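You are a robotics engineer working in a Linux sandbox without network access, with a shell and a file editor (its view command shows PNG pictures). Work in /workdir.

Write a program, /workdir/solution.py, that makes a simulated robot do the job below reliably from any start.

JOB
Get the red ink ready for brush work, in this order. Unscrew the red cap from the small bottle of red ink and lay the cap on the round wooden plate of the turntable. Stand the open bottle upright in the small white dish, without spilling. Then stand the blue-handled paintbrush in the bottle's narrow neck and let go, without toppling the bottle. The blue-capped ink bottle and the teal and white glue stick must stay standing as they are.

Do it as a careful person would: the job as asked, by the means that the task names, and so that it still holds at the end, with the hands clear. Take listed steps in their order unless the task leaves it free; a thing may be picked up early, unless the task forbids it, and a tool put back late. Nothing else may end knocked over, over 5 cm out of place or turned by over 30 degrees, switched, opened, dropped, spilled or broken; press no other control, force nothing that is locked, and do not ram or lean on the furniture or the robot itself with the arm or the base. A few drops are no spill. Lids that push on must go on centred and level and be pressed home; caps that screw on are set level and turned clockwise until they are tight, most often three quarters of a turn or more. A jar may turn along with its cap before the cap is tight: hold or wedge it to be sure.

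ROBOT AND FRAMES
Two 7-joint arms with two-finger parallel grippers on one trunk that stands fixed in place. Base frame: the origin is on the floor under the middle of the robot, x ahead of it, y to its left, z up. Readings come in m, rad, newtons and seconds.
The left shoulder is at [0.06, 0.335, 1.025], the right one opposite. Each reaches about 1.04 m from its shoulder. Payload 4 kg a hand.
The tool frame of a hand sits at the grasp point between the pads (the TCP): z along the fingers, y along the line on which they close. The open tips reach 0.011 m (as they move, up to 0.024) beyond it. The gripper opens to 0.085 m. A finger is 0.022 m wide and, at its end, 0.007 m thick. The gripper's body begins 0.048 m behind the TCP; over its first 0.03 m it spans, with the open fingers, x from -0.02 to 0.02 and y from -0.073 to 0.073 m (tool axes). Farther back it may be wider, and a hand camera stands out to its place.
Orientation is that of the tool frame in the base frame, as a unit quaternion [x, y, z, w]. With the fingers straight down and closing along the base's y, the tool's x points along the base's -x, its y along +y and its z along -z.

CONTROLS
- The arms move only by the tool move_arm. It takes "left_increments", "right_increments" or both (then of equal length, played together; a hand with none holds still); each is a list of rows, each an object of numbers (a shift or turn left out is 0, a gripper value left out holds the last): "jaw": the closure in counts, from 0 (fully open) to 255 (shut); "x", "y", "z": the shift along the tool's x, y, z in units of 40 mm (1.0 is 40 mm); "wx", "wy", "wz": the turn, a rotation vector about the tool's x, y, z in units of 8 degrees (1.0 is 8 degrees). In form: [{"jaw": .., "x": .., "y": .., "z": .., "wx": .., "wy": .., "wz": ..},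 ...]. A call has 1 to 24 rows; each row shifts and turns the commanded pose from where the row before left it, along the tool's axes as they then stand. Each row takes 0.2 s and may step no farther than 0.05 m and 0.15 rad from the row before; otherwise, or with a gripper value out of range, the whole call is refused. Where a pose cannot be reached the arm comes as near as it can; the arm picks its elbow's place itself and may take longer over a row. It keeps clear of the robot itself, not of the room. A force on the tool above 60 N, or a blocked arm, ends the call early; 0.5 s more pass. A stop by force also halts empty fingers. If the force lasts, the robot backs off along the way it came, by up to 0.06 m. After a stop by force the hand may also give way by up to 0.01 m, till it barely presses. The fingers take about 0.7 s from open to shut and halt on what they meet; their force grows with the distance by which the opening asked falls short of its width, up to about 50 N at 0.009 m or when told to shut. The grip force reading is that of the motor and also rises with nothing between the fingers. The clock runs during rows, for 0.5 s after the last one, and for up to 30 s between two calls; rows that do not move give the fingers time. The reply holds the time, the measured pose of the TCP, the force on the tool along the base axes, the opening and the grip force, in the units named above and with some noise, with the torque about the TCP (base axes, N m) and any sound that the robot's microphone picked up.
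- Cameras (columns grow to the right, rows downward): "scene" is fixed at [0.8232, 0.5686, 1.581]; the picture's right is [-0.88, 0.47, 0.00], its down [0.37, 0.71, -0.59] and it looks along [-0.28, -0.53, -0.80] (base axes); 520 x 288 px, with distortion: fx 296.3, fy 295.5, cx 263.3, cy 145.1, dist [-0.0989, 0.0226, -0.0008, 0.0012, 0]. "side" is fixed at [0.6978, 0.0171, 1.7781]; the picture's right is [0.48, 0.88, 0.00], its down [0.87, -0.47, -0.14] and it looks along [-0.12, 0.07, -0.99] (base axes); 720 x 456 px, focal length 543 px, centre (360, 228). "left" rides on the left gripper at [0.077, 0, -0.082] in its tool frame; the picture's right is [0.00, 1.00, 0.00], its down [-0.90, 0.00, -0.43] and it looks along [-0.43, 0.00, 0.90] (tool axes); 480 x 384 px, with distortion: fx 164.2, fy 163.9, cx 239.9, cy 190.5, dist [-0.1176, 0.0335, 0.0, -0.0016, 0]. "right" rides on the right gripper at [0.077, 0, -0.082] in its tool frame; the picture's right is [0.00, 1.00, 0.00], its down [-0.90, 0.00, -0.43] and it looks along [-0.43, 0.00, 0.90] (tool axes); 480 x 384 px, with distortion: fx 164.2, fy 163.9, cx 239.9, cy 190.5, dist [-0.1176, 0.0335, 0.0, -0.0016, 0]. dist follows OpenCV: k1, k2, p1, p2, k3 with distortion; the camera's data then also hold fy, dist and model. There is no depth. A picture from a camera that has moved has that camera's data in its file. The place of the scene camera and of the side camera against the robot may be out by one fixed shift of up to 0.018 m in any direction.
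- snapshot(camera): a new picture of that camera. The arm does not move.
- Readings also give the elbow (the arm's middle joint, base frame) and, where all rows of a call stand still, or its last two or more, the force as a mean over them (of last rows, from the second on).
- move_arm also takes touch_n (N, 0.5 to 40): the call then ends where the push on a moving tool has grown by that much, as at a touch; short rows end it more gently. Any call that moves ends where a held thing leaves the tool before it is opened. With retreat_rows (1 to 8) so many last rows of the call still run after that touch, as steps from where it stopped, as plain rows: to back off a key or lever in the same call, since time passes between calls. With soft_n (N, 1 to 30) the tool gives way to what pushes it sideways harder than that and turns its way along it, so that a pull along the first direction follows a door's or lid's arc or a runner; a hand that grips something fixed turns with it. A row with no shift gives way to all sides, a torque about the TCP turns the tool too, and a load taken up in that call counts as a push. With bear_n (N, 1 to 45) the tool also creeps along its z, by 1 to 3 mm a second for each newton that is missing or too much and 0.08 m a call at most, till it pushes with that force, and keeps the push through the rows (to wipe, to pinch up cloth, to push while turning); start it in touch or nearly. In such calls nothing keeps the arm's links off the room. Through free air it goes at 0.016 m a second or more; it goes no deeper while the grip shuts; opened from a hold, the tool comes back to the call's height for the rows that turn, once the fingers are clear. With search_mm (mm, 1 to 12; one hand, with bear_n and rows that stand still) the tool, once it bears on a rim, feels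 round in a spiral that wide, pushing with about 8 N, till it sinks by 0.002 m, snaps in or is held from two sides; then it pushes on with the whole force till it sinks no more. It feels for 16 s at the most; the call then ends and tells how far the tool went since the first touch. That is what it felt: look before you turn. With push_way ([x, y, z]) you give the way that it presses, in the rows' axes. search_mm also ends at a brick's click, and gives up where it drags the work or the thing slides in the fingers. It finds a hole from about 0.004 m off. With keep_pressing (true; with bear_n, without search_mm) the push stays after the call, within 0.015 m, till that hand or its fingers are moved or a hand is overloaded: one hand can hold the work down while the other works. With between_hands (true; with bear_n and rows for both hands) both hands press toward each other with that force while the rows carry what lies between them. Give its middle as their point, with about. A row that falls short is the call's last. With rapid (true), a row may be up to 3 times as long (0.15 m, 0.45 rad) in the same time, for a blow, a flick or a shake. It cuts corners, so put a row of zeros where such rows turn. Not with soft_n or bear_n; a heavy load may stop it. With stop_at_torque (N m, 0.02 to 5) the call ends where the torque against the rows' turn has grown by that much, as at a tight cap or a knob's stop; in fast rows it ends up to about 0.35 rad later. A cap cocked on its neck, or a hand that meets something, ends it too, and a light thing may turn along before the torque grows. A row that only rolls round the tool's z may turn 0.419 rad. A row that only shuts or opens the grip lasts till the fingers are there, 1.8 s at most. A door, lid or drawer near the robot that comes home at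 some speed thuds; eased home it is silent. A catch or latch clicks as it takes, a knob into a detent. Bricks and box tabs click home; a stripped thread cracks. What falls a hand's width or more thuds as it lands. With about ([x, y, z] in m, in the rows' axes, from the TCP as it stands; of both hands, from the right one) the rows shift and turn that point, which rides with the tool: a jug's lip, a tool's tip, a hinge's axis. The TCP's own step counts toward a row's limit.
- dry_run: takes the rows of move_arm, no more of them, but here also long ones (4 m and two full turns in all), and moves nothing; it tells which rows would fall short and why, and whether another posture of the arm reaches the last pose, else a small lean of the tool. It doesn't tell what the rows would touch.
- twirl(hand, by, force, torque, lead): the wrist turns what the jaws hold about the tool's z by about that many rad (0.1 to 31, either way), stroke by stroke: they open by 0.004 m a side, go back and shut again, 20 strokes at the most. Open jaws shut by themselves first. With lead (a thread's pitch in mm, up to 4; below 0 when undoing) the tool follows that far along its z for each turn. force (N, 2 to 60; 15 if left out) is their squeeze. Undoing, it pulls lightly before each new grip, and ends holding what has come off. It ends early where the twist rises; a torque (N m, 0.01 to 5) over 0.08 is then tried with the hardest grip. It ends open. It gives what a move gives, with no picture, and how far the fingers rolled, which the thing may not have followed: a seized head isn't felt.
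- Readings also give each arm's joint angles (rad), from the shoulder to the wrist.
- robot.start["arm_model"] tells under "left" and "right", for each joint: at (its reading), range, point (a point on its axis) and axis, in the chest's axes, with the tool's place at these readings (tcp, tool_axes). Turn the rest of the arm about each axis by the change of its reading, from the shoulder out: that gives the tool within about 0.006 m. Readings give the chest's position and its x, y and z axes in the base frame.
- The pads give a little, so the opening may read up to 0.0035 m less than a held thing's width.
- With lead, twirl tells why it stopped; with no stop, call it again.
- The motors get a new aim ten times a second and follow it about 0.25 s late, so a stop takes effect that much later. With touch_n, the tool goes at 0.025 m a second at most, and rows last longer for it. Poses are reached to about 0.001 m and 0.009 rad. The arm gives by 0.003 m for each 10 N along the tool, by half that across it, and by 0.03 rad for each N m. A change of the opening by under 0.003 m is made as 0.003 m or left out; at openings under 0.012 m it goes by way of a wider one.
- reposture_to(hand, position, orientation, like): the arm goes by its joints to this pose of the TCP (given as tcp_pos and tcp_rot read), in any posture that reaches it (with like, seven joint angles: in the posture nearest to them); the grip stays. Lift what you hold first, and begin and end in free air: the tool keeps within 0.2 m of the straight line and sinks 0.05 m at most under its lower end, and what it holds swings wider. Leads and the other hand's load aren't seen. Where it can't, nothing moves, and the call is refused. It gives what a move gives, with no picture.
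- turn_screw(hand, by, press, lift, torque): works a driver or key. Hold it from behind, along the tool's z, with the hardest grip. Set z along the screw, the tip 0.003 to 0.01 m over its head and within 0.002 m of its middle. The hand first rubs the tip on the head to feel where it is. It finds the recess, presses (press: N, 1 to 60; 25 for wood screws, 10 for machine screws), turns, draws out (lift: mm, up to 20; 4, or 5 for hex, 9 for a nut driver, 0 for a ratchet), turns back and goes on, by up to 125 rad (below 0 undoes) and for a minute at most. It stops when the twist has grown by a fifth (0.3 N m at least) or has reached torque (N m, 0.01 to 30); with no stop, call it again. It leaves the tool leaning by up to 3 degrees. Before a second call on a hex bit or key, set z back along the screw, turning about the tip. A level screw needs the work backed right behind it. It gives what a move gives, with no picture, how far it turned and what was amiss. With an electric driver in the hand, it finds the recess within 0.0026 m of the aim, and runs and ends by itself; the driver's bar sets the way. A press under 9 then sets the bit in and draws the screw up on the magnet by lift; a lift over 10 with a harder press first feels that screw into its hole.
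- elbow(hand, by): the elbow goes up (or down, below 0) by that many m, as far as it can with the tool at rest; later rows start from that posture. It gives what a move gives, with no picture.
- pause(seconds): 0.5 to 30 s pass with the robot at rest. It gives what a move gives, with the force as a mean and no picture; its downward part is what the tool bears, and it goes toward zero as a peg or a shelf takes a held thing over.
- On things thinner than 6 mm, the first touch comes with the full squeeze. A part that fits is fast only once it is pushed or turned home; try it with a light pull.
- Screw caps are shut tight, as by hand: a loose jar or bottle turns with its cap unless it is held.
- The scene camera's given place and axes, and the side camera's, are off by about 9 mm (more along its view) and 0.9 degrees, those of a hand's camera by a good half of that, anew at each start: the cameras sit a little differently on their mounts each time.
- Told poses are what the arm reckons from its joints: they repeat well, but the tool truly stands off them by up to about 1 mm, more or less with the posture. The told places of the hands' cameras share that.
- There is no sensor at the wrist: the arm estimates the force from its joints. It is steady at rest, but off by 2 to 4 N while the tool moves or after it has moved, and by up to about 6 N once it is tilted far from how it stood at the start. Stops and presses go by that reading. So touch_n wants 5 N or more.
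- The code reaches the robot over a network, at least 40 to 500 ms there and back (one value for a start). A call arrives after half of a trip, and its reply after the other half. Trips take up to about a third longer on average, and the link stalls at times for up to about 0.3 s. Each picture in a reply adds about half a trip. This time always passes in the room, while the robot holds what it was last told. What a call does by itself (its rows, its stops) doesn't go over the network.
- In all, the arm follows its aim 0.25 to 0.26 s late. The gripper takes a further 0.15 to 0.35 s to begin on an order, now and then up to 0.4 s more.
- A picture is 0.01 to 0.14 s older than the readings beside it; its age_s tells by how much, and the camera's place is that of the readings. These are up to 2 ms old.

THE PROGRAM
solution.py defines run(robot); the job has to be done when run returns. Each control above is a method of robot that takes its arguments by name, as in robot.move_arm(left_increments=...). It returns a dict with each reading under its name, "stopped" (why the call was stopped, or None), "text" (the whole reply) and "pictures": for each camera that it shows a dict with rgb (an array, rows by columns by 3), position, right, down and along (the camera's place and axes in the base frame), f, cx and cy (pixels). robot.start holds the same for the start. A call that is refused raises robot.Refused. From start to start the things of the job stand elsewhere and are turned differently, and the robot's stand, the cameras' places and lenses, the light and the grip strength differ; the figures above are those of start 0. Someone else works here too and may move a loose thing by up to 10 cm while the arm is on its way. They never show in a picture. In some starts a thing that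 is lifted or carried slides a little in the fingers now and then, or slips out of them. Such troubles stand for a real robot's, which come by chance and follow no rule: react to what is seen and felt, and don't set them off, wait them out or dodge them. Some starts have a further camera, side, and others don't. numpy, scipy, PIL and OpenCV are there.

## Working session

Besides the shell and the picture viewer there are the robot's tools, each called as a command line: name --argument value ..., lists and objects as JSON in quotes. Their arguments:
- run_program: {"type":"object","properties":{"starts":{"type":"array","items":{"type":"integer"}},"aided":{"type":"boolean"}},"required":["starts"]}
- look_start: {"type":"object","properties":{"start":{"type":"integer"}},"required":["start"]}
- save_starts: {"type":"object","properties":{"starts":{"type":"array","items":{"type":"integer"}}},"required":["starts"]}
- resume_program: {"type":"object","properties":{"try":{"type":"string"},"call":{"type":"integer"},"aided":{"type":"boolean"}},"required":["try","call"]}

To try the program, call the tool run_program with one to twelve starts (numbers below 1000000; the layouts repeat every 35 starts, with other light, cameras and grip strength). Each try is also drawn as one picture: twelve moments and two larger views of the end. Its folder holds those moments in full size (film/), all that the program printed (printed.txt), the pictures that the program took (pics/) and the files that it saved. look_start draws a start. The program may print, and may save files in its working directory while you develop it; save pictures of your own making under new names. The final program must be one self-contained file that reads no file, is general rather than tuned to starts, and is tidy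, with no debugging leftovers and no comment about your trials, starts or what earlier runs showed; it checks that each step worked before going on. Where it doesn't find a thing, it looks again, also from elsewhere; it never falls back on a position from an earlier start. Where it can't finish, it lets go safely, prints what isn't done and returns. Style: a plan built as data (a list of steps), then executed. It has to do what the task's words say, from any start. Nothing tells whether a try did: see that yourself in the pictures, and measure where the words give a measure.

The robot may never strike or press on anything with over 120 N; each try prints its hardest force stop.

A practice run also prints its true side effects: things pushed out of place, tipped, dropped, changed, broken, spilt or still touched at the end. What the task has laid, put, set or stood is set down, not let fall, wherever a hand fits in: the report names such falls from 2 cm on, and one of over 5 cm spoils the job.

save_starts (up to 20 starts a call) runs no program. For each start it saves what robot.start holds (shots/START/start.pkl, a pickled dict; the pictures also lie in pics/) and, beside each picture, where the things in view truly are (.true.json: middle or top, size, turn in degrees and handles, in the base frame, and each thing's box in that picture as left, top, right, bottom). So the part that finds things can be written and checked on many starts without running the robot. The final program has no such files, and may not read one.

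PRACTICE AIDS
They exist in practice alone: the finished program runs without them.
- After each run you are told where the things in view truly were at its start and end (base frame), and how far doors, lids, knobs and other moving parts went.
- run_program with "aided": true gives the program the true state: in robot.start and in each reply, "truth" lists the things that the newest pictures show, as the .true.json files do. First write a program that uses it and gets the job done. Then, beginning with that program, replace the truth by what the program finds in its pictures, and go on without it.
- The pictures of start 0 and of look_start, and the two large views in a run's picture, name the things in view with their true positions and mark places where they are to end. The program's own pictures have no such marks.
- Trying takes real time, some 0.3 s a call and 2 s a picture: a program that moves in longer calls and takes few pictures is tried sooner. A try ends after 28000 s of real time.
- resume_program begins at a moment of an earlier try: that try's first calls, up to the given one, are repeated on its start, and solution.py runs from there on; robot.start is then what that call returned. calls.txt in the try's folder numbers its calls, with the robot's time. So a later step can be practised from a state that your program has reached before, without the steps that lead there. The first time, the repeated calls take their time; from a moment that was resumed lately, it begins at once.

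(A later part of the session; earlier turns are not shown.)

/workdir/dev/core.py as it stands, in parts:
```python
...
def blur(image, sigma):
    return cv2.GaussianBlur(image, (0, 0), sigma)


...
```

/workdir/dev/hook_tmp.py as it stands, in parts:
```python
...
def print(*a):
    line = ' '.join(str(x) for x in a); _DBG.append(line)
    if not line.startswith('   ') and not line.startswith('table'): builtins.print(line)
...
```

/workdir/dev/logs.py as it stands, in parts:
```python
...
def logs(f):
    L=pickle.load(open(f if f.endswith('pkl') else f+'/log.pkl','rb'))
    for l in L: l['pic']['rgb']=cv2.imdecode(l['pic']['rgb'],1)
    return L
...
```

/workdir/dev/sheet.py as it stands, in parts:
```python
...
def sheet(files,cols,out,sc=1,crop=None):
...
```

```bash
cd /workdir/dev && cat calib.py hook_aided.py logs.py build.sh stats.py; ls ../runs; nproc; free -g
```

```text
import numpy as np,cv2
from scipy.spatial.transform import Rotation as Rot
from scipy.optimize import least_squares
class View:
    def __init__(s,pic,fix=None):
        s.pic=pic;s.rgb=np.asarray(pic['rgb'])
        s.K=np.array([[pic['f'],0,pic['cx']],[0,pic.get('fy',pic['f']),pic['cy']],[0,0,1.]])
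        s.dist=np.array(pic.get('dist',np.zeros(5)),float);s.mount(np.zeros(6) if fix is None else fix)
    def mount(s,fix):
        told=np.column_stack([s.pic[k] for k in('right','down','along')])
        s.eye=np.array(s.pic['position'])+told@fix[:3];s.axes=told@Rot.from_rotvec(fix[3:]).as_matrix()
    def project(s,X):
        d=(np.asarray(X,float)-s.eye)@s.axes;z=np.maximum(d[...,2],1e-4);x,y=d[...,0]/z,d[...,1]/z
        k1,k2,p1,p2,k3=s.dist;r2=x*x+y*y;g=1+k1*r2+k2*r2**2+k3*r2**3
        u=x*g+2*p1*x*y+p2*(r2+2*x*x);v=y*g+p1*(r2+2*y*y)+2*p2*x*y
        return np.clip(np.stack([s.K[0,0]*u+s.K[0,2],s.K[1,1]*v+s.K[1,2]],-1),-1e4,1e4)
    def rays(s,px):
        n=cv2.undistortPointsIter(np.asarray(px,float).reshape(-1,1,2),s.K,s.dist,None,None,(cv2.TERM_CRITERIA_COUNT,20,0))[:,0]
        return np.c_[n,np.ones(len(n))]@s.axes.T
    def on_plane(s,px,z):
        d=s.rays(px);return s.eye+d*((z-s.eye[2])/d[:,2])[:,None]
def grain(v,table,xs,ys):
    X=np.stack(np.broadcast_arrays(xs[:,None],ys[None,:],table),-1)
    m=v.project(X).astype(np.float32)
    g=np.log(v.rgb.astype(np.float32).mean(2)+10)
    flat=cv2.remap(g,m[...,0],m[...,1],cv2.INTER_CUBIC)
    d=X-v.eye;ok=(cv2.remap(np.ones_like(g),m[...,0],m[...,1],cv2.INTER_NEAREST)>0)&(-d[...,2]>.5*np.linalg.norm(d,axis=-1))
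    own=np.zeros(g.shape,np.uint8);dark=(v.rgb.max(2)<110).astype(np.uint8)
    n,lab=cv2.connectedComponents(dark);own=np.isin(lab,np.setdiff1d(lab[-1],[0])).astype(np.uint8)
    own=cv2.dilate(own,np.ones((13,13),np.uint8))
    ok&=cv2.remap(own,m[...,0],m[...,1],cv2.INTER_NEAREST)==0
    return cv2.GaussianBlur(flat,(0,0),1.2)-cv2.GaussianBlur(flat,(0,0),5),ok
def matches(views,table,reach,cell=.0015,half=14):
    c=np.mean([v.eye for v in views],0);xs=c[0]+np.arange(-.3,.4,cell);ys=c[1]+np.arange(-.4,.4,cell)
    G=[grain(v,table,xs,ys) for v in views];out=[];m=half+reach
    for a in range(len(views)):
        for b in range(a):
            ok=cv2.erode((G[a][1]&G[b][1]).astype(np.uint8),np.ones((2*half+9,)*2,np.uint8))
            for i in range(m,len(xs)-m,half):
                for j in range(m,len(ys)-m,half):
                    if not ok[i,j]:continue
                    s=cv2.matchTemplate(G[b][0][i-m:i+m+1,j-m:j+m+1],G[a][0][i-half:i+half+1,j-half:j+half+1],cv2.TM_CCOEFF_NORMED)
                    u,w=np.unravel_index(s.argmax(),s.shape)
                    if s[u,w]<.7 or min(u,w)==0 or max(u,w)==2*reach:continue
                    q=s[u-1:u+2,w-1:w+2].astype(float);x=(q[0,0]+q[2,2]-q[0,2]-q[2,0])/4
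                    H=-np.array([[q[0,1]-2*q[1,1]+q[2,1],x],[x,q[1,0]-2*q[1,1]+q[1,2]]])
                    if np.linalg.eigvalsh(H)[0]<.005:continue
                    d=np.array([u,w])-reach+np.linalg.solve(H,[(q[2,1]-q[0,1])/2,(q[1,2]-q[1,0])/2])
                    P=np.array([xs[i],ys[j],table])
                    out.append((a,b,views[a].project(P),views[b].project(P+np.r_[d*cell,0]),np.linalg.cholesky(H/.15).T))
    return out
def calibrate(pics,table,verbose=0):
    views=[View(p) for p in pics];x=np.r_[np.zeros(6),table]
    for reach,scale in((14,3),(5,1),(3,.6)):
        M=matches(views,x[6],reach)
        A,B,pa,pb,W=(np.array(k) for k in zip(*M))
        def res(x):
            d=np.zeros((len(A),2))
            for k,v in enumerate(views):
                v.mount(x[:6])
                if (A==k).any():d[A==k]+=v.on_plane(pa[A==k],x[6])[:,:2]
                if (B==k).any():d[B==k]-=v.on_plane(pb[B==k],x[6])[:,:2]
            return np.r_[np.einsum('nij,nj->ni',W,d).ravel()*1000,x[:6]/.02]
        r=least_squares(res,x,loss='cauchy',f_scale=scale,x_scale=.01);x=r.x;res(x)
        if verbose:print('  ',len(M),np.round(x*1000,1),np.round(np.median(abs(r.fun)),2),np.mean(abs(r.fun)<1).round(2))
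    return x,views,len(M),np.median(abs(r.fun))


# ---------------- development hook (truth in place of vision, logging)
import pickle, sys, traceback
np.set_printoptions(suppress=True, precision=4, linewidth=200)
LOG = []
DETAIL = False
import builtins
_DBG = []
def print(*a):
    line = ' '.join(str(x) for x in a); _DBG.append(line)
    if not line.startswith('   ') and not line.startswith('table'): builtins.print(line)
_S = {}
def _caller():
    f = sys._getframe(2); out = []
    while f and f.f_code.co_name != 'run':
        out.append(f.f_code.co_name); f = f.f_back
    return '<'.join(out)
def _look(self, arm):
    reply = self.robot.snapshot(camera=arm.name)
    pic = reply["pictures"][arm.name]
    v = View(pic, self.mounts.get(arm.name)); v.truth = reply.get('truth')
    small = dict(pic); small['rgb'] = cv2.imencode('.png', np.asarray(pic['rgb']))[1]
    LOG.append(dict(hand=arm.name, pic=small, truth=v.truth, who=_caller(), place=arm.place, frame=arm.frame, opening=arm.opening,
                    things={k: np.array(x) for k, x in self.things.items()}, load=None if not arm.load else tuple(arm.load),
                    other=(self.other(arm).pose, self.other(arm).opening, None if not self.other(arm).load else tuple(self.other(arm).load))))
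    _track(v.truth, len(LOG) - 1, _caller())
    return v
Job.look = _look
def _ids(truth):
    out = {}
    for kind, names in (('ink bottle', ('red', 'blue')), ('ink bottle cap', ('cap', 'bluecap'))):
        L = [t for t in truth if t['name'] == kind]
        if names[0] not in _S: 
            if len(L) == 2: L.sort(key=lambda t: -t['centre'][1]); out.update(zip(names, L))
            continue
        d = lambda t, n: np.linalg.norm(np.subtract(t['centre'], _S[n]['centre']))
        if len(L) == 2: L.sort(key=lambda t: d(t, names[1])); out[names[1]], out[names[0]] = L
        elif L: out[names[1] if d(L[0], names[1]) < .01 else names[0]] = L[0]
    for t in truth:
        k = {'mixing dish': 'dish', 'ink brush': 'brush', 'glue stick': 'glue stick', 'turntable plate': 'plate'}.get(t['name'])
        if k and not (k == 'brush' and t['size'][0] < .0105): out[k] = t
    return out
def _track(truth, n, who):
    if truth is None: return
    I = _ids(truth); LOG[-1]['ids'] = I
    for k, t in I.items():
        if k in _S and k != 'bluecap' and (np.abs(np.subtract(t['centre'], _S[k]['centre'])).max() > .0015 or abs(t.get('tilt', 0) - _S[k].get('tilt', 0)) > 2):
            print('   T', n, who[:40], k, t['centre'], t.get('yaw'), t.get('tilt'))
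        _S[k] = t
def _brush(t, hint=None):
    c = np.array(t['centre']); a = np.radians(t['yaw'] + 90); b = np.radians(t['tilt'])
    d = np.array([np.cos(a), np.sin(a), 0.])
    return np.array([c + .095 * d, c - .095 * d])
def _find(self, name, view):
    I = _ids(view.truth)
    key = {'closed bottle': 'red', 'open bottle': 'red', 'blue bottle': 'blue'}.get(name, name)
    if key not in I: return None
    t = I[key]; c = np.array(t['centre'])
    if name == 'brush':
        if 45 < t['tilt'] < 135: return _brush(t)
        neck = self.things['open bottle'] + NECK_TOP * UP; d = unit(c - neck)
        return np.array([c - .095 * d, c + .095 * d])
    return c - UP * {'red': .028, 'blue': .028, 'cap': .0065, 'dish': .015, 'plate': .038, 'glue stick': .048}[key]
Job.find = _find
def _find_held(self, view, arm):
    t = _ids(view.truth).get('brush'); tip, end = (arm.place + arm.frame @ p for p in (arm.load.foot, arm.load.points[-1]))
    off = np.array(t['centre']) - (tip + end) / 2
    print('   held brush off', off, t['tilt'])
    return np.array([tip + off, end + off])
Job.find_held = _find_held
_th = table_height
def table_height(views, low, high):
    print('table', _th(views, low, high)); return .75
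_play = Arm.play
def _play2(self, rows, **o):
    r = _play(self, rows, **o)
    if DETAIL and 'unscrew' in _caller() and 'take' not in _caller() and 'travel' not in _caller(): print('     ', _caller()[:12], self.place, self.read('wrist_force'), self.readings['right_tcp_pos'], self.readings['left_ft_torque'][2])
    if r: print('   stop', self.name, _caller()[:60], self.place, self.read('wrist_force'), self.readings['stopped'][:200].replace('the force on the tool changed by as much as was asked', 'TOUCH').split(';')[0])
    return r
Arm.play = _play2
_shut = Arm.shut
def _shut2(self):
    w = _shut(self); print('   shut', self.name, w, self.pose.round(4), self.read('wrist_force'), self.readings['time_s']); return w
Arm.shut = _shut2
_run = run
def run(robot):
    _S.update(_ids(robot.start['truth']))
    try: _run(robot)
    except Exception: print(traceback.format_exc())
    finally: pickle.dump(LOG, open('log.pkl', 'wb')); open('debug.txt', 'w').write('\n'.join(_DBG) + '\n')
import pickle,cv2,numpy as np,glob
def logs(f):
    L=pickle.load(open(f if f.endswith('pkl') else f+'/log.pkl','rb'))
    for l in L: l['pic']['rgb']=cv2.imdecode(l['pic']['rgb'],1)
    return L
if __name__=='__main__':
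    import sys; from sheet import sheet
    L=logs(sys.argv[1]); idx=eval(sys.argv[2]); ims=[]
    for i in idx:
        if i>=len(L): continue
        im=L[i]['pic']['rgb'][...,::-1].copy(); cv2.putText(im,f"{i} {L[i]['hand'][0]} {L[i]['who'][-28:]}",(4,378),0,.5,(0,255,255),1); ims.append(im)
    sheet(ims,int(sys.argv[3]) if len(sys.argv)>3 else 4,'/workdir/dev/s1.png',float(sys.argv[4]) if len(sys.argv)>4 else 1)
#!/bin/bash
cd /workdir/dev
cat src/[0-9]_*.py > core.py
if [ -n "$1" ]; then cat core.py hook_$1.py > ../solution.py; else cp core.py ../solution.py; fi
python3 -c "import ast;ast.parse(open('/workdir/solution.py').read())"
import sys; sys.path.insert(0,'dev')
from calib import *; from logs import logs; import glob,pickle,time
np.set_printoptions(suppress=True,precision=2,linewidth=170)
out={}
for f in sorted(glob.glob('runs/01[34]*/log.pkl')):
    L=logs(f);M={}
    for h in('right','left'):
        P=[l for l in L[:10] if l['hand']==h]
        d=np.mean([l['pic']['position']-l['place']-l['frame']@[.0768,0,-.082] for l in P],0)
        x,V,m,r=calibrate([l['pic'] for l in P],.755);M[h]=(x,d);print(f[5:16],h[0],(x*1000).round(1),m,round(r,2),(d*1000).round(1))
    out[f]=M
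pickle.dump(out,open('dev/mounts.pkl','wb'))
003_start0
004_start0
005_start0
006_start0
007_start0
008_start0
009_start0
010_start0
011_start1
011_start10
011_start13
011_start2
011_start5
011_start8
012_start1
012_start26
013_start26
013_start4
014_start10
014_start11
014_start12
014_start13
014_start14
014_start2
014_start3
014_start5
014_start6
014_start7
014_start8
014_start9
015_start10
016_start10
2
               total        used        free      shared  buff/cache   available
Mem:               3           0           3           0           0           3
Swap:              0           0           0
```

```bash
cd /workdir && cat dev/sheet.py dev/crops.py; python3 dev/logs.py runs/014_start3 "range(0,12)" 4 1; python3 - <<'E'
import sys; sys.path.insert(0,'dev')
from logs import logs
L=logs('runs/014_start3')
for i,l in enumerate(L): print(i,l['hand'],l['who'],l['place'].round(3), list(l['ids']))
print(L[0]['truth'])
E
```

```text
import sys,cv2,numpy as np,os
def sheet(files,cols,out,sc=1,crop=None):
    ims=[]
    for f in files:
        i=cv2.imread(f) if isinstance(f,str) else f
        if crop: i=i[crop[1]:crop[3],crop[0]:crop[2]]
        i=cv2.resize(i,None,fx=sc,fy=sc,interpolation=cv2.INTER_CUBIC if sc>1 else cv2.INTER_AREA)
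        if isinstance(f,str): cv2.putText(i,os.path.basename(f)[:-4],(4,16),0,.55,(0,0,255),2)
        ims.append(i)
    h=max(i.shape[0] for i in ims);w=max(i.shape[1] for i in ims)
    S=np.zeros(((len(ims)+cols-1)//cols*h,cols*w,3),np.uint8)
    for k,i in enumerate(ims): S[k//cols*h:k//cols*h+i.shape[0],k%cols*w:k%cols*w+i.shape[1]]=i
    cv2.imwrite(out,S)
if __name__=='__main__':
    sheet(sys.argv[4:],int(sys.argv[2]),sys.argv[1],float(sys.argv[3]))
import sys; sys.path.insert(0,'dev')
from core import *; from logs import logs; from sheet import sheet; import pickle
M=pickle.load(open('dev/mounts.pkl','rb'));ims=[]
for f in list(M)[::2][:6]:
    L=logs(f)
    for l in L:
        w=l['who']
        if 'open bottle' in l['things'] and 'red' in l['ids'] and ('stand_bottle' in w or 'withdraw' in w or w.endswith('stand_brush') and 'take' not in w):
            v=View(l['pic'],M[f][l['hand']][0][:6]);c=np.array(l['ids']['red']['centre']);p=v.project(c)
            if not(0<p[0]<480 and 0<p[1]<384): continue
            s=164*.055/np.linalg.norm(c-v.eye);A=np.array([[95/s,0,95-p[0]*95/s],[0,95/s,95-p[1]*95/s]])
            im=cv2.warpAffine(v.rgb[...,::-1],A,(190,190),flags=cv2.INTER_CUBIC)
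            for q in v.project(c-.028*UP+rings([(.0205,.012),(.0205,.033),(.011,.056)],12)): cv2.circle(im,tuple(np.round(A@[*q,1]).astype(int)),1,(0,255,0),-1)
            ims.append(im)
sheet(ims[:60],10,'dev/s1.png')
0 right survey [ 0.6   -0.16   0.941] ['blue', 'red', 'cap', 'bluecap', 'dish', 'brush', 'glue stick', 'plate']
1 right survey [ 0.64 -0.14  0.92] ['blue', 'red', 'bluecap', 'cap', 'dish', 'brush', 'glue stick', 'plate']
2 right survey [ 0.66  -0.06   0.911] ['blue', 'red', 'bluecap', 'cap', 'dish', 'brush', 'glue stick', 'plate']
3 right survey [ 0.66  -0.149  0.93 ] ['blue', 'red', 'bluecap', 'cap', 'dish', 'brush', 'glue stick', 'plate']
4 right survey [ 0.7  -0.27  0.92] ['blue', 'red', 'bluecap', 'cap', 'dish', 'brush', 'glue stick', 'plate']
5 left survey [0.599 0.16  0.94 ] ['blue', 'red', 'bluecap', 'cap', 'dish', 'brush', 'glue stick', 'plate']
6 left survey [0.64  0.141 0.92 ] ['blue', 'red', 'bluecap', 'cap', 'dish', 'brush', 'glue stick', 'plate']
7 left survey [0.659 0.059 0.908] ['blue', 'red', 'bluecap', 'cap', 'dish', 'brush', 'glue stick', 'plate']
8 left survey [0.66  0.15  0.931] ['blue', 'red', 'bluecap', 'cap', 'dish', 'brush', 'glue stick', 'plate']
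9 left survey [0.7   0.271 0.92 ] ['blue', 'red', 'bluecap', 'cap', 'dish', 'brush', 'glue stick', 'plate']
10 left stays<close_in<take<bring_bottle [ 0.685 -0.03   0.887] ['blue', 'red', 'bluecap', 'cap', 'dish', 'brush', 'glue stick', 'plate']
11 left stays<close_in<take<bring_bottle [ 0.701 -0.039  0.85 ] ['blue', 'red', 'bluecap', 'cap', 'dish', 'brush', 'glue stick', 'plate']
12 left take<bring_bottle [ 0.713 -0.046  0.82 ] ['blue', 'red', 'bluecap', 'cap', 'dish', 'brush', 'glue stick', 'plate']
13 left stays<set_down<bring_bottle [ 0.653 -0.016  0.895] ['blue', 'red', 'bluecap', 'cap', 'dish', 'brush', 'glue stick', 'plate']
14 left stays<close_in<take<bring_bottle [ 0.626 -0.001  0.887] ['blue', 'red', 'bluecap', 'cap', 'dish', 'brush', 'glue stick', 'plate']
15 left stays<close_in<take<bring_bottle [ 0.641 -0.01   0.85 ] ['blue', 'red', 'bluecap', 'cap', 'dish', 'brush', 'glue stick', 'plate']
16 left take<bring_bottle [ 0.653 -0.017  0.818] ['blue', 'red', 'bluecap', 'cap', 'dish', 'brush', 'glue stick', 'plate']
17 left stays<set_down<bring_bottle [ 0.652 -0.017  0.894] ['blue', 'red', 'bluecap', 'cap', 'dish', 'brush', 'glue stick', 'plate']
18 right stays<close_in<take<unscrew_cap [ 0.598 -0.071  0.806] ['blue', 'red', 'bluecap', 'cap', 'dish', 'brush', 'glue stick', 'plate']
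19 right stays<close_in<take<unscrew_cap [ 0.627 -0.046  0.789] ['blue', 'red', 'bluecap', 'cap', 'dish', 'brush', 'glue stick', 'plate']
20 right take<unscrew_cap [ 0.652 -0.026  0.775] ['blue', 'red', 'bluecap', 'cap', 'dish', 'brush', 'glue stick', 'plate']
21 left unscrew_cap [ 0.659 -0.02   0.91 ] ['blue', 'red', 'bluecap', 'cap', 'dish', 'brush', 'glue stick', 'plate']
22 left stays<set_down<lay_cap [0.65 0.33 0.84] ['blue', 'red', 'cap', 'dish', 'brush', 'glue stick', 'plate']
23 left stays<set_down<lay_cap [0.65  0.33  0.894] ['blue', 'red', 'cap', 'dish', 'brush', 'glue stick', 'plate']
24 left stays<close_in<take<stand_bottle [ 0.632 -0.036  0.856] ['blue', 'red', 'bluecap', 'cap', 'dish', 'brush', 'glue stick', 'plate']
25 left stays<close_in<take<stand_bottle [ 0.644 -0.03   0.819] ['blue', 'red', 'bluecap', 'cap', 'dish', 'brush', 'glue stick', 'plate']
26 left take<stand_bottle [ 0.654 -0.024  0.787] ['blue', 'red', 'bluecap', 'cap', 'dish', 'brush', 'glue stick', 'plate']
27 left stays<set_down<stand_bottle [0.702 0.048 0.828] ['blue', 'red', 'bluecap', 'cap', 'dish', 'brush', 'glue stick', 'plate']
28 left stays<set_down<stand_bottle [0.702 0.049 0.869] ['blue', 'red', 'bluecap', 'cap', 'dish', 'brush', 'glue stick', 'plate']
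29 right stays<close_in<take_brush<stand_brush [ 0.595 -0.26   0.831] ['blue', 'red', 'bluecap', 'cap', 'dish', 'brush', 'glue stick', 'plate']
30 right stays<close_in<take_brush<stand_brush [ 0.62  -0.26   0.799] ['blue', 'red', 'bluecap', 'cap', 'dish', 'brush', 'glue stick', 'plate']
31 left watch<stand_brush [0.637 0.173 0.915] ['blue', 'red', 'bluecap', 'cap', 'dish', 'brush', 'glue stick', 'plate']
32 right stays<stand_brush [0.697 0.046 0.964] ['blue', 'red', 'bluecap', 'cap', 'dish', 'brush', 'glue stick', 'plate']
33 left stand_brush [0.636 0.174 0.915] ['blue', 'red', 'bluecap', 'cap', 'dish', 'brush', 'glue stick', 'plate']
34 left stand_brush [0.636 0.174 0.915] ['blue', 'red', 'bluecap', 'cap', 'dish', 'brush', 'glue stick', 'plate']
35 left watch<withdraw [0.574 0.11  0.938] ['blue', 'red', 'bluecap', 'cap', 'dish', 'brush', 'glue stick', 'plate']
36 left watch<withdraw [0.524 0.403 0.895] ['blue', 'red', 'cap', 'dish', 'brush', 'glue stick', 'plate']
[{'name': 'ink bottle', 'centre': [0.72, -0.05, 0.778], 'size': [0.041, 0.041, 0.056], 'yaw': -90.0, 'tilt': 0, 'foot_top_z': [0.75, 0.806]}, {'name': 'turntable', 'top': [0.65, 0.33, 0.795], 'size': [0.156, 0.156], 'yaw': -90.0}, {'name': 'mixing dish', 'centre': [0.708, 0.051, 0.765], 'size': [0.09, 0.088, 0.029], 'yaw': -104.0, 'tilt': 0, 'foot_top_z': [0.75, 0.779]}, {'name': 'ink brush', 'centre': [0.67, -0.26, 0.755], 'size': [0.012, 0.012, 0.19], 'yaw': -90.0, 'tilt': 91, 'foot_top_z': [0.745, 0.765]}, {'name': 'ink bottle', 'centre': [0.76, -0.16, 0.778], 'size': [0.041, 0.041, 0.056], 'yaw': -90.0, 'tilt': 0, 'foot_top_z': [0.75, 0.806]}, {'name': 'glue stick', 'centre': [0.637, 0.158, 0.798], 'size': [0.025, 0.024, 0.097], 'yaw': 125.0, 'tilt': 0, 'foot_top_z': [0.75, 0.847]}, {'name': 'ink bottle cap',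 'centre': [0.76, -0.16, 0.803], 'size': [0.032, 0.032, 0.013], 'yaw': -90.0, 'tilt': 0, 'foot_top_z': [0.796, 0.809]}, {'name': 'ink bottle cap', 'centre': [0.72, -0.05, 0.803], 'size': [0.032, 0.032, 0.013], 'yaw': -90.0, 'tilt': 0, 'foot_top_z': [0.796, 0.809]}, {'name': 'turntable plate', 'centre': [0.65, 0.33, 0.788], 'handles': [[0.544, 0.33, 0.788]], 'moves': 'turns', 'axis': [0.0, 0.0, 1.0], 'pivot': [0.65, 0.33, 0.75], 'now': -0.0, 'shut_open': [0.0, 360.0]}, {'name': 'model turntable', 'centre': [0.65, 0.33, 0.765], 'size': [0.15, 0.15, 0.03], 'yaw': -90.0, 'tilt': 0, 'foot_top_z': [0.75, 0.78]}, {'name': 'graphite pencil', 'centre': [0.966, -0.073, 0.754], 'size': [0.007, 0.008, 0.168], 'yaw': -2.0, 'tilt': 90, 'foot_top_z': [0.75, 0.757]}, {'name': 'dip pen', 'centre': [0.965, -0.127, 0.754], 'size': [0.009, 0.009, 0.19], 'yaw': 95.0, 'tilt': 91, 'foot_top_z': [0.746, 0.762]}, {'name': 'ruler', 'centre': [0.96, -0.255, 0.751], 'size': [0.312, 0.034, 0.003], 'yaw': 2.0, 'tilt': 0, 'foot_top_z': [0.75, 0.753]}, {'name': 'ink brush', 'centre': [0.975, -0.184, 0.754], 'size': [0.009, 0.009, 0.19], 'yaw': -95.0, 'tilt': 91, 'foot_top_z': [0.746, 0.762]}]
```

View /workdir/dev/s1.png

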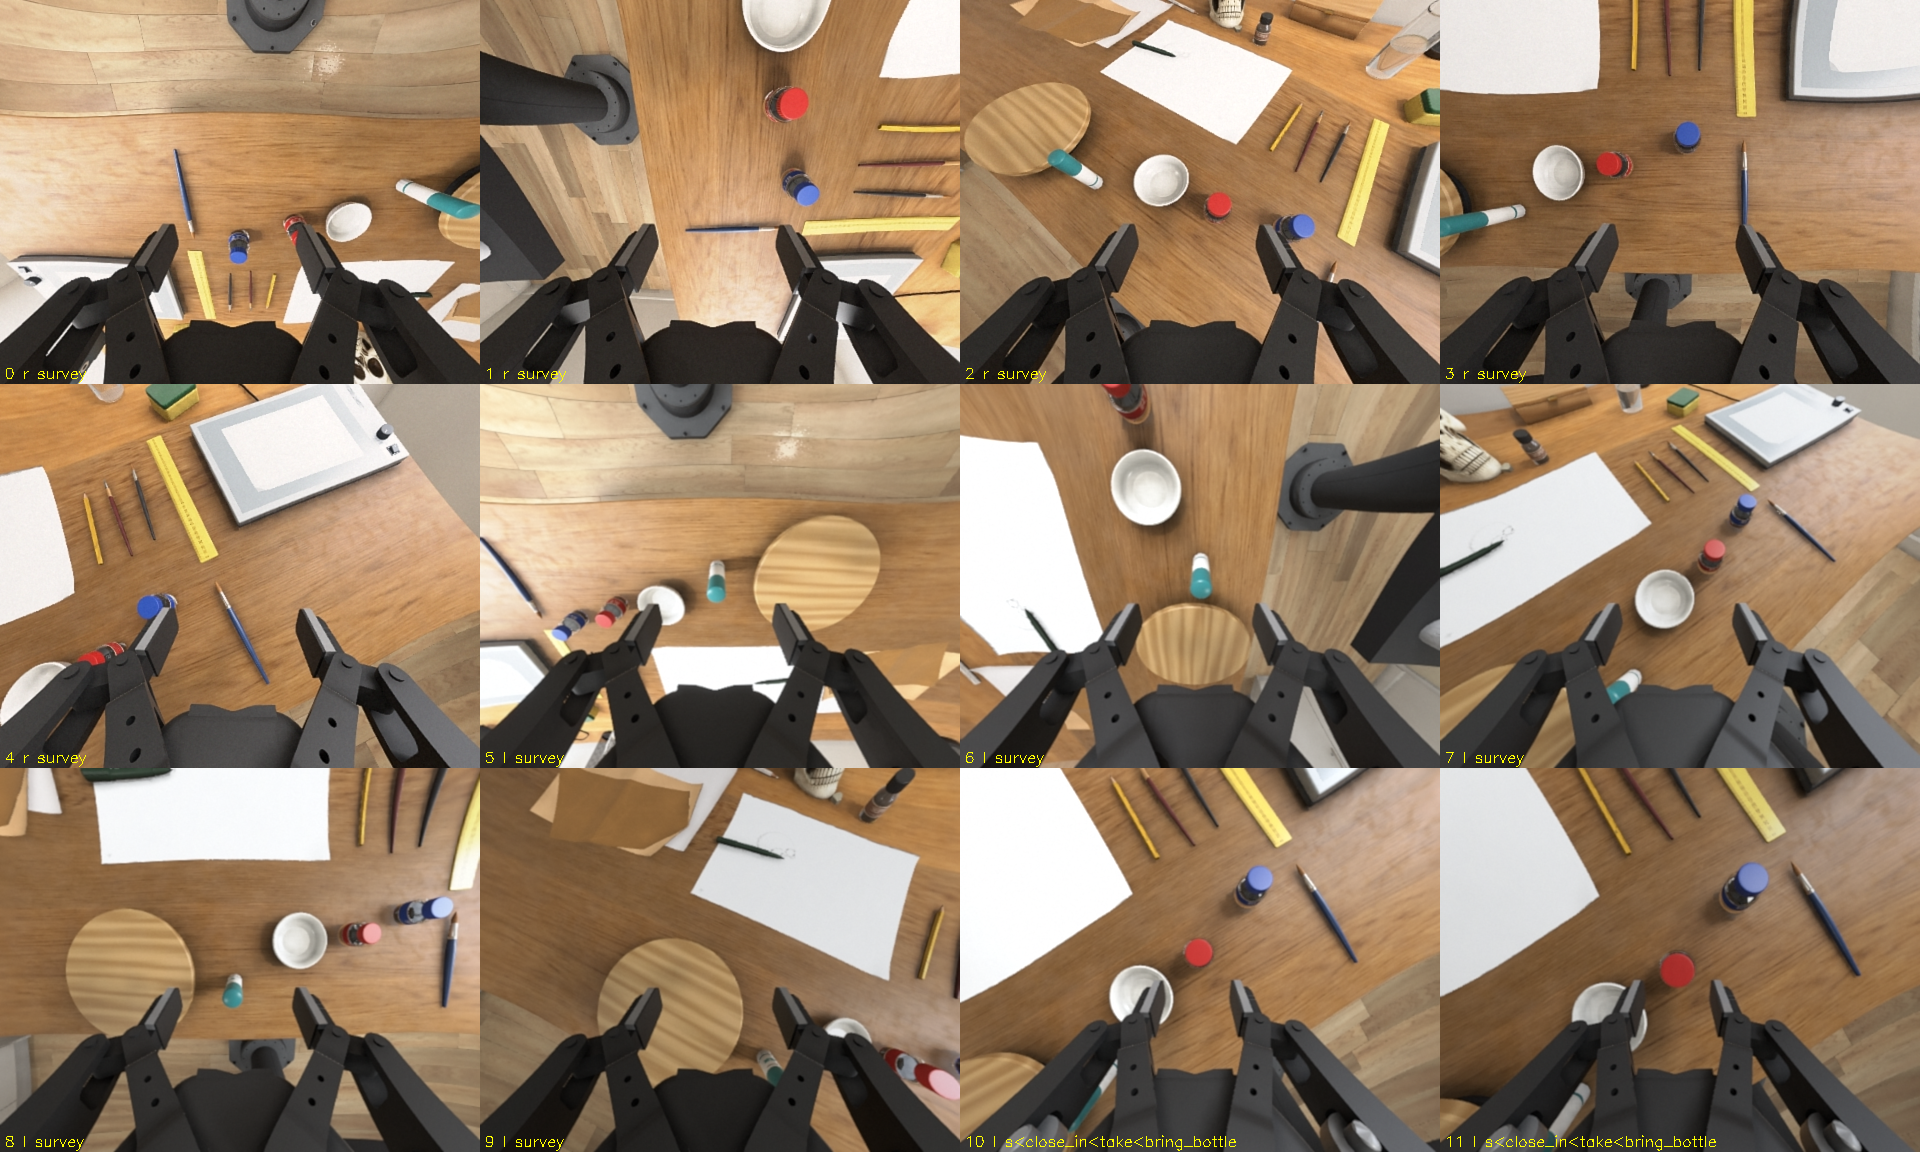

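```bash
cd /workdir && python3 dev/logs.py runs/014_start3 "[12,13,18,19,20,21,22,23,24,25,26,27,28,29,30,31,32,33,34,35]" 5 0.8
```

```text
(no output)
```

View /workdir/dev/s1.png

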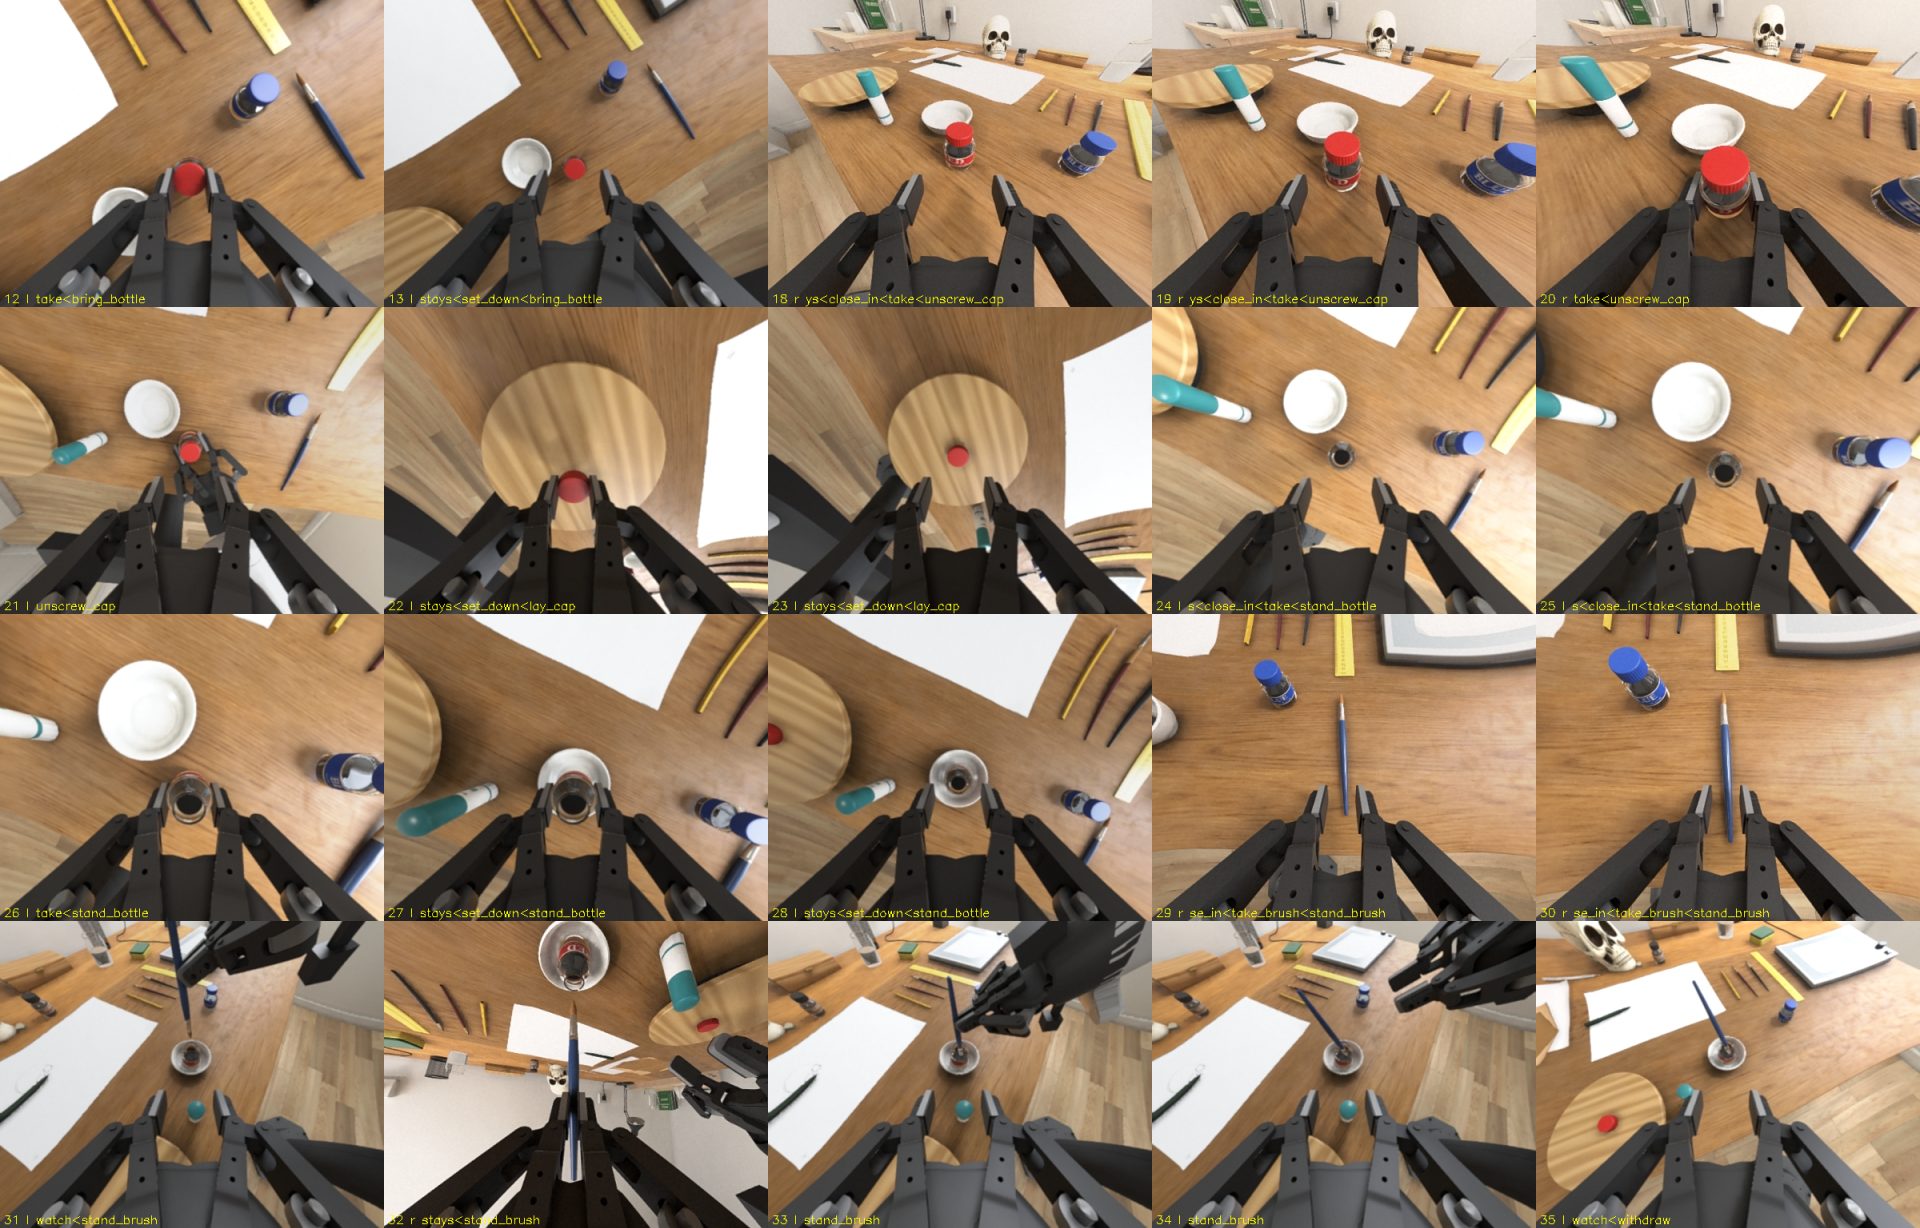

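```bash
cd /workdir && cat > dev/t3.py <<'E'
import sys; sys.path.insert(0,'dev')
from core import *; from logs import logs; from sheet import sheet; import glob
ims=[]
for f,i in zip(sorted(glob.glob('runs/014*/log.pkl'))[:12:2],(8,9,5,8,2,9)):
    L=logs(f); rgb=L[i]['pic']['rgb']
    r,g,b=np.log(blur(rgb.astype(np.float32),1)+8).transpose(2,0,1)
    a,y=r-g,g-b; l=(r+g+b)/3
    G=lambda m,lo,hi: np.dstack([(np.clip((m-lo)/(hi-lo),0,1)*255).astype(np.uint8)]*3)
    ims+= [rgb[...,::-1],G(y-a,-.05,.25),G(y-1.3*a,-.15,.15),G(l-np.median(l),-.6,.6)]
sheet(ims,4,'dev/s1.png',.7)
E
python3 dev/t3.py
```

```text
(no output)
```

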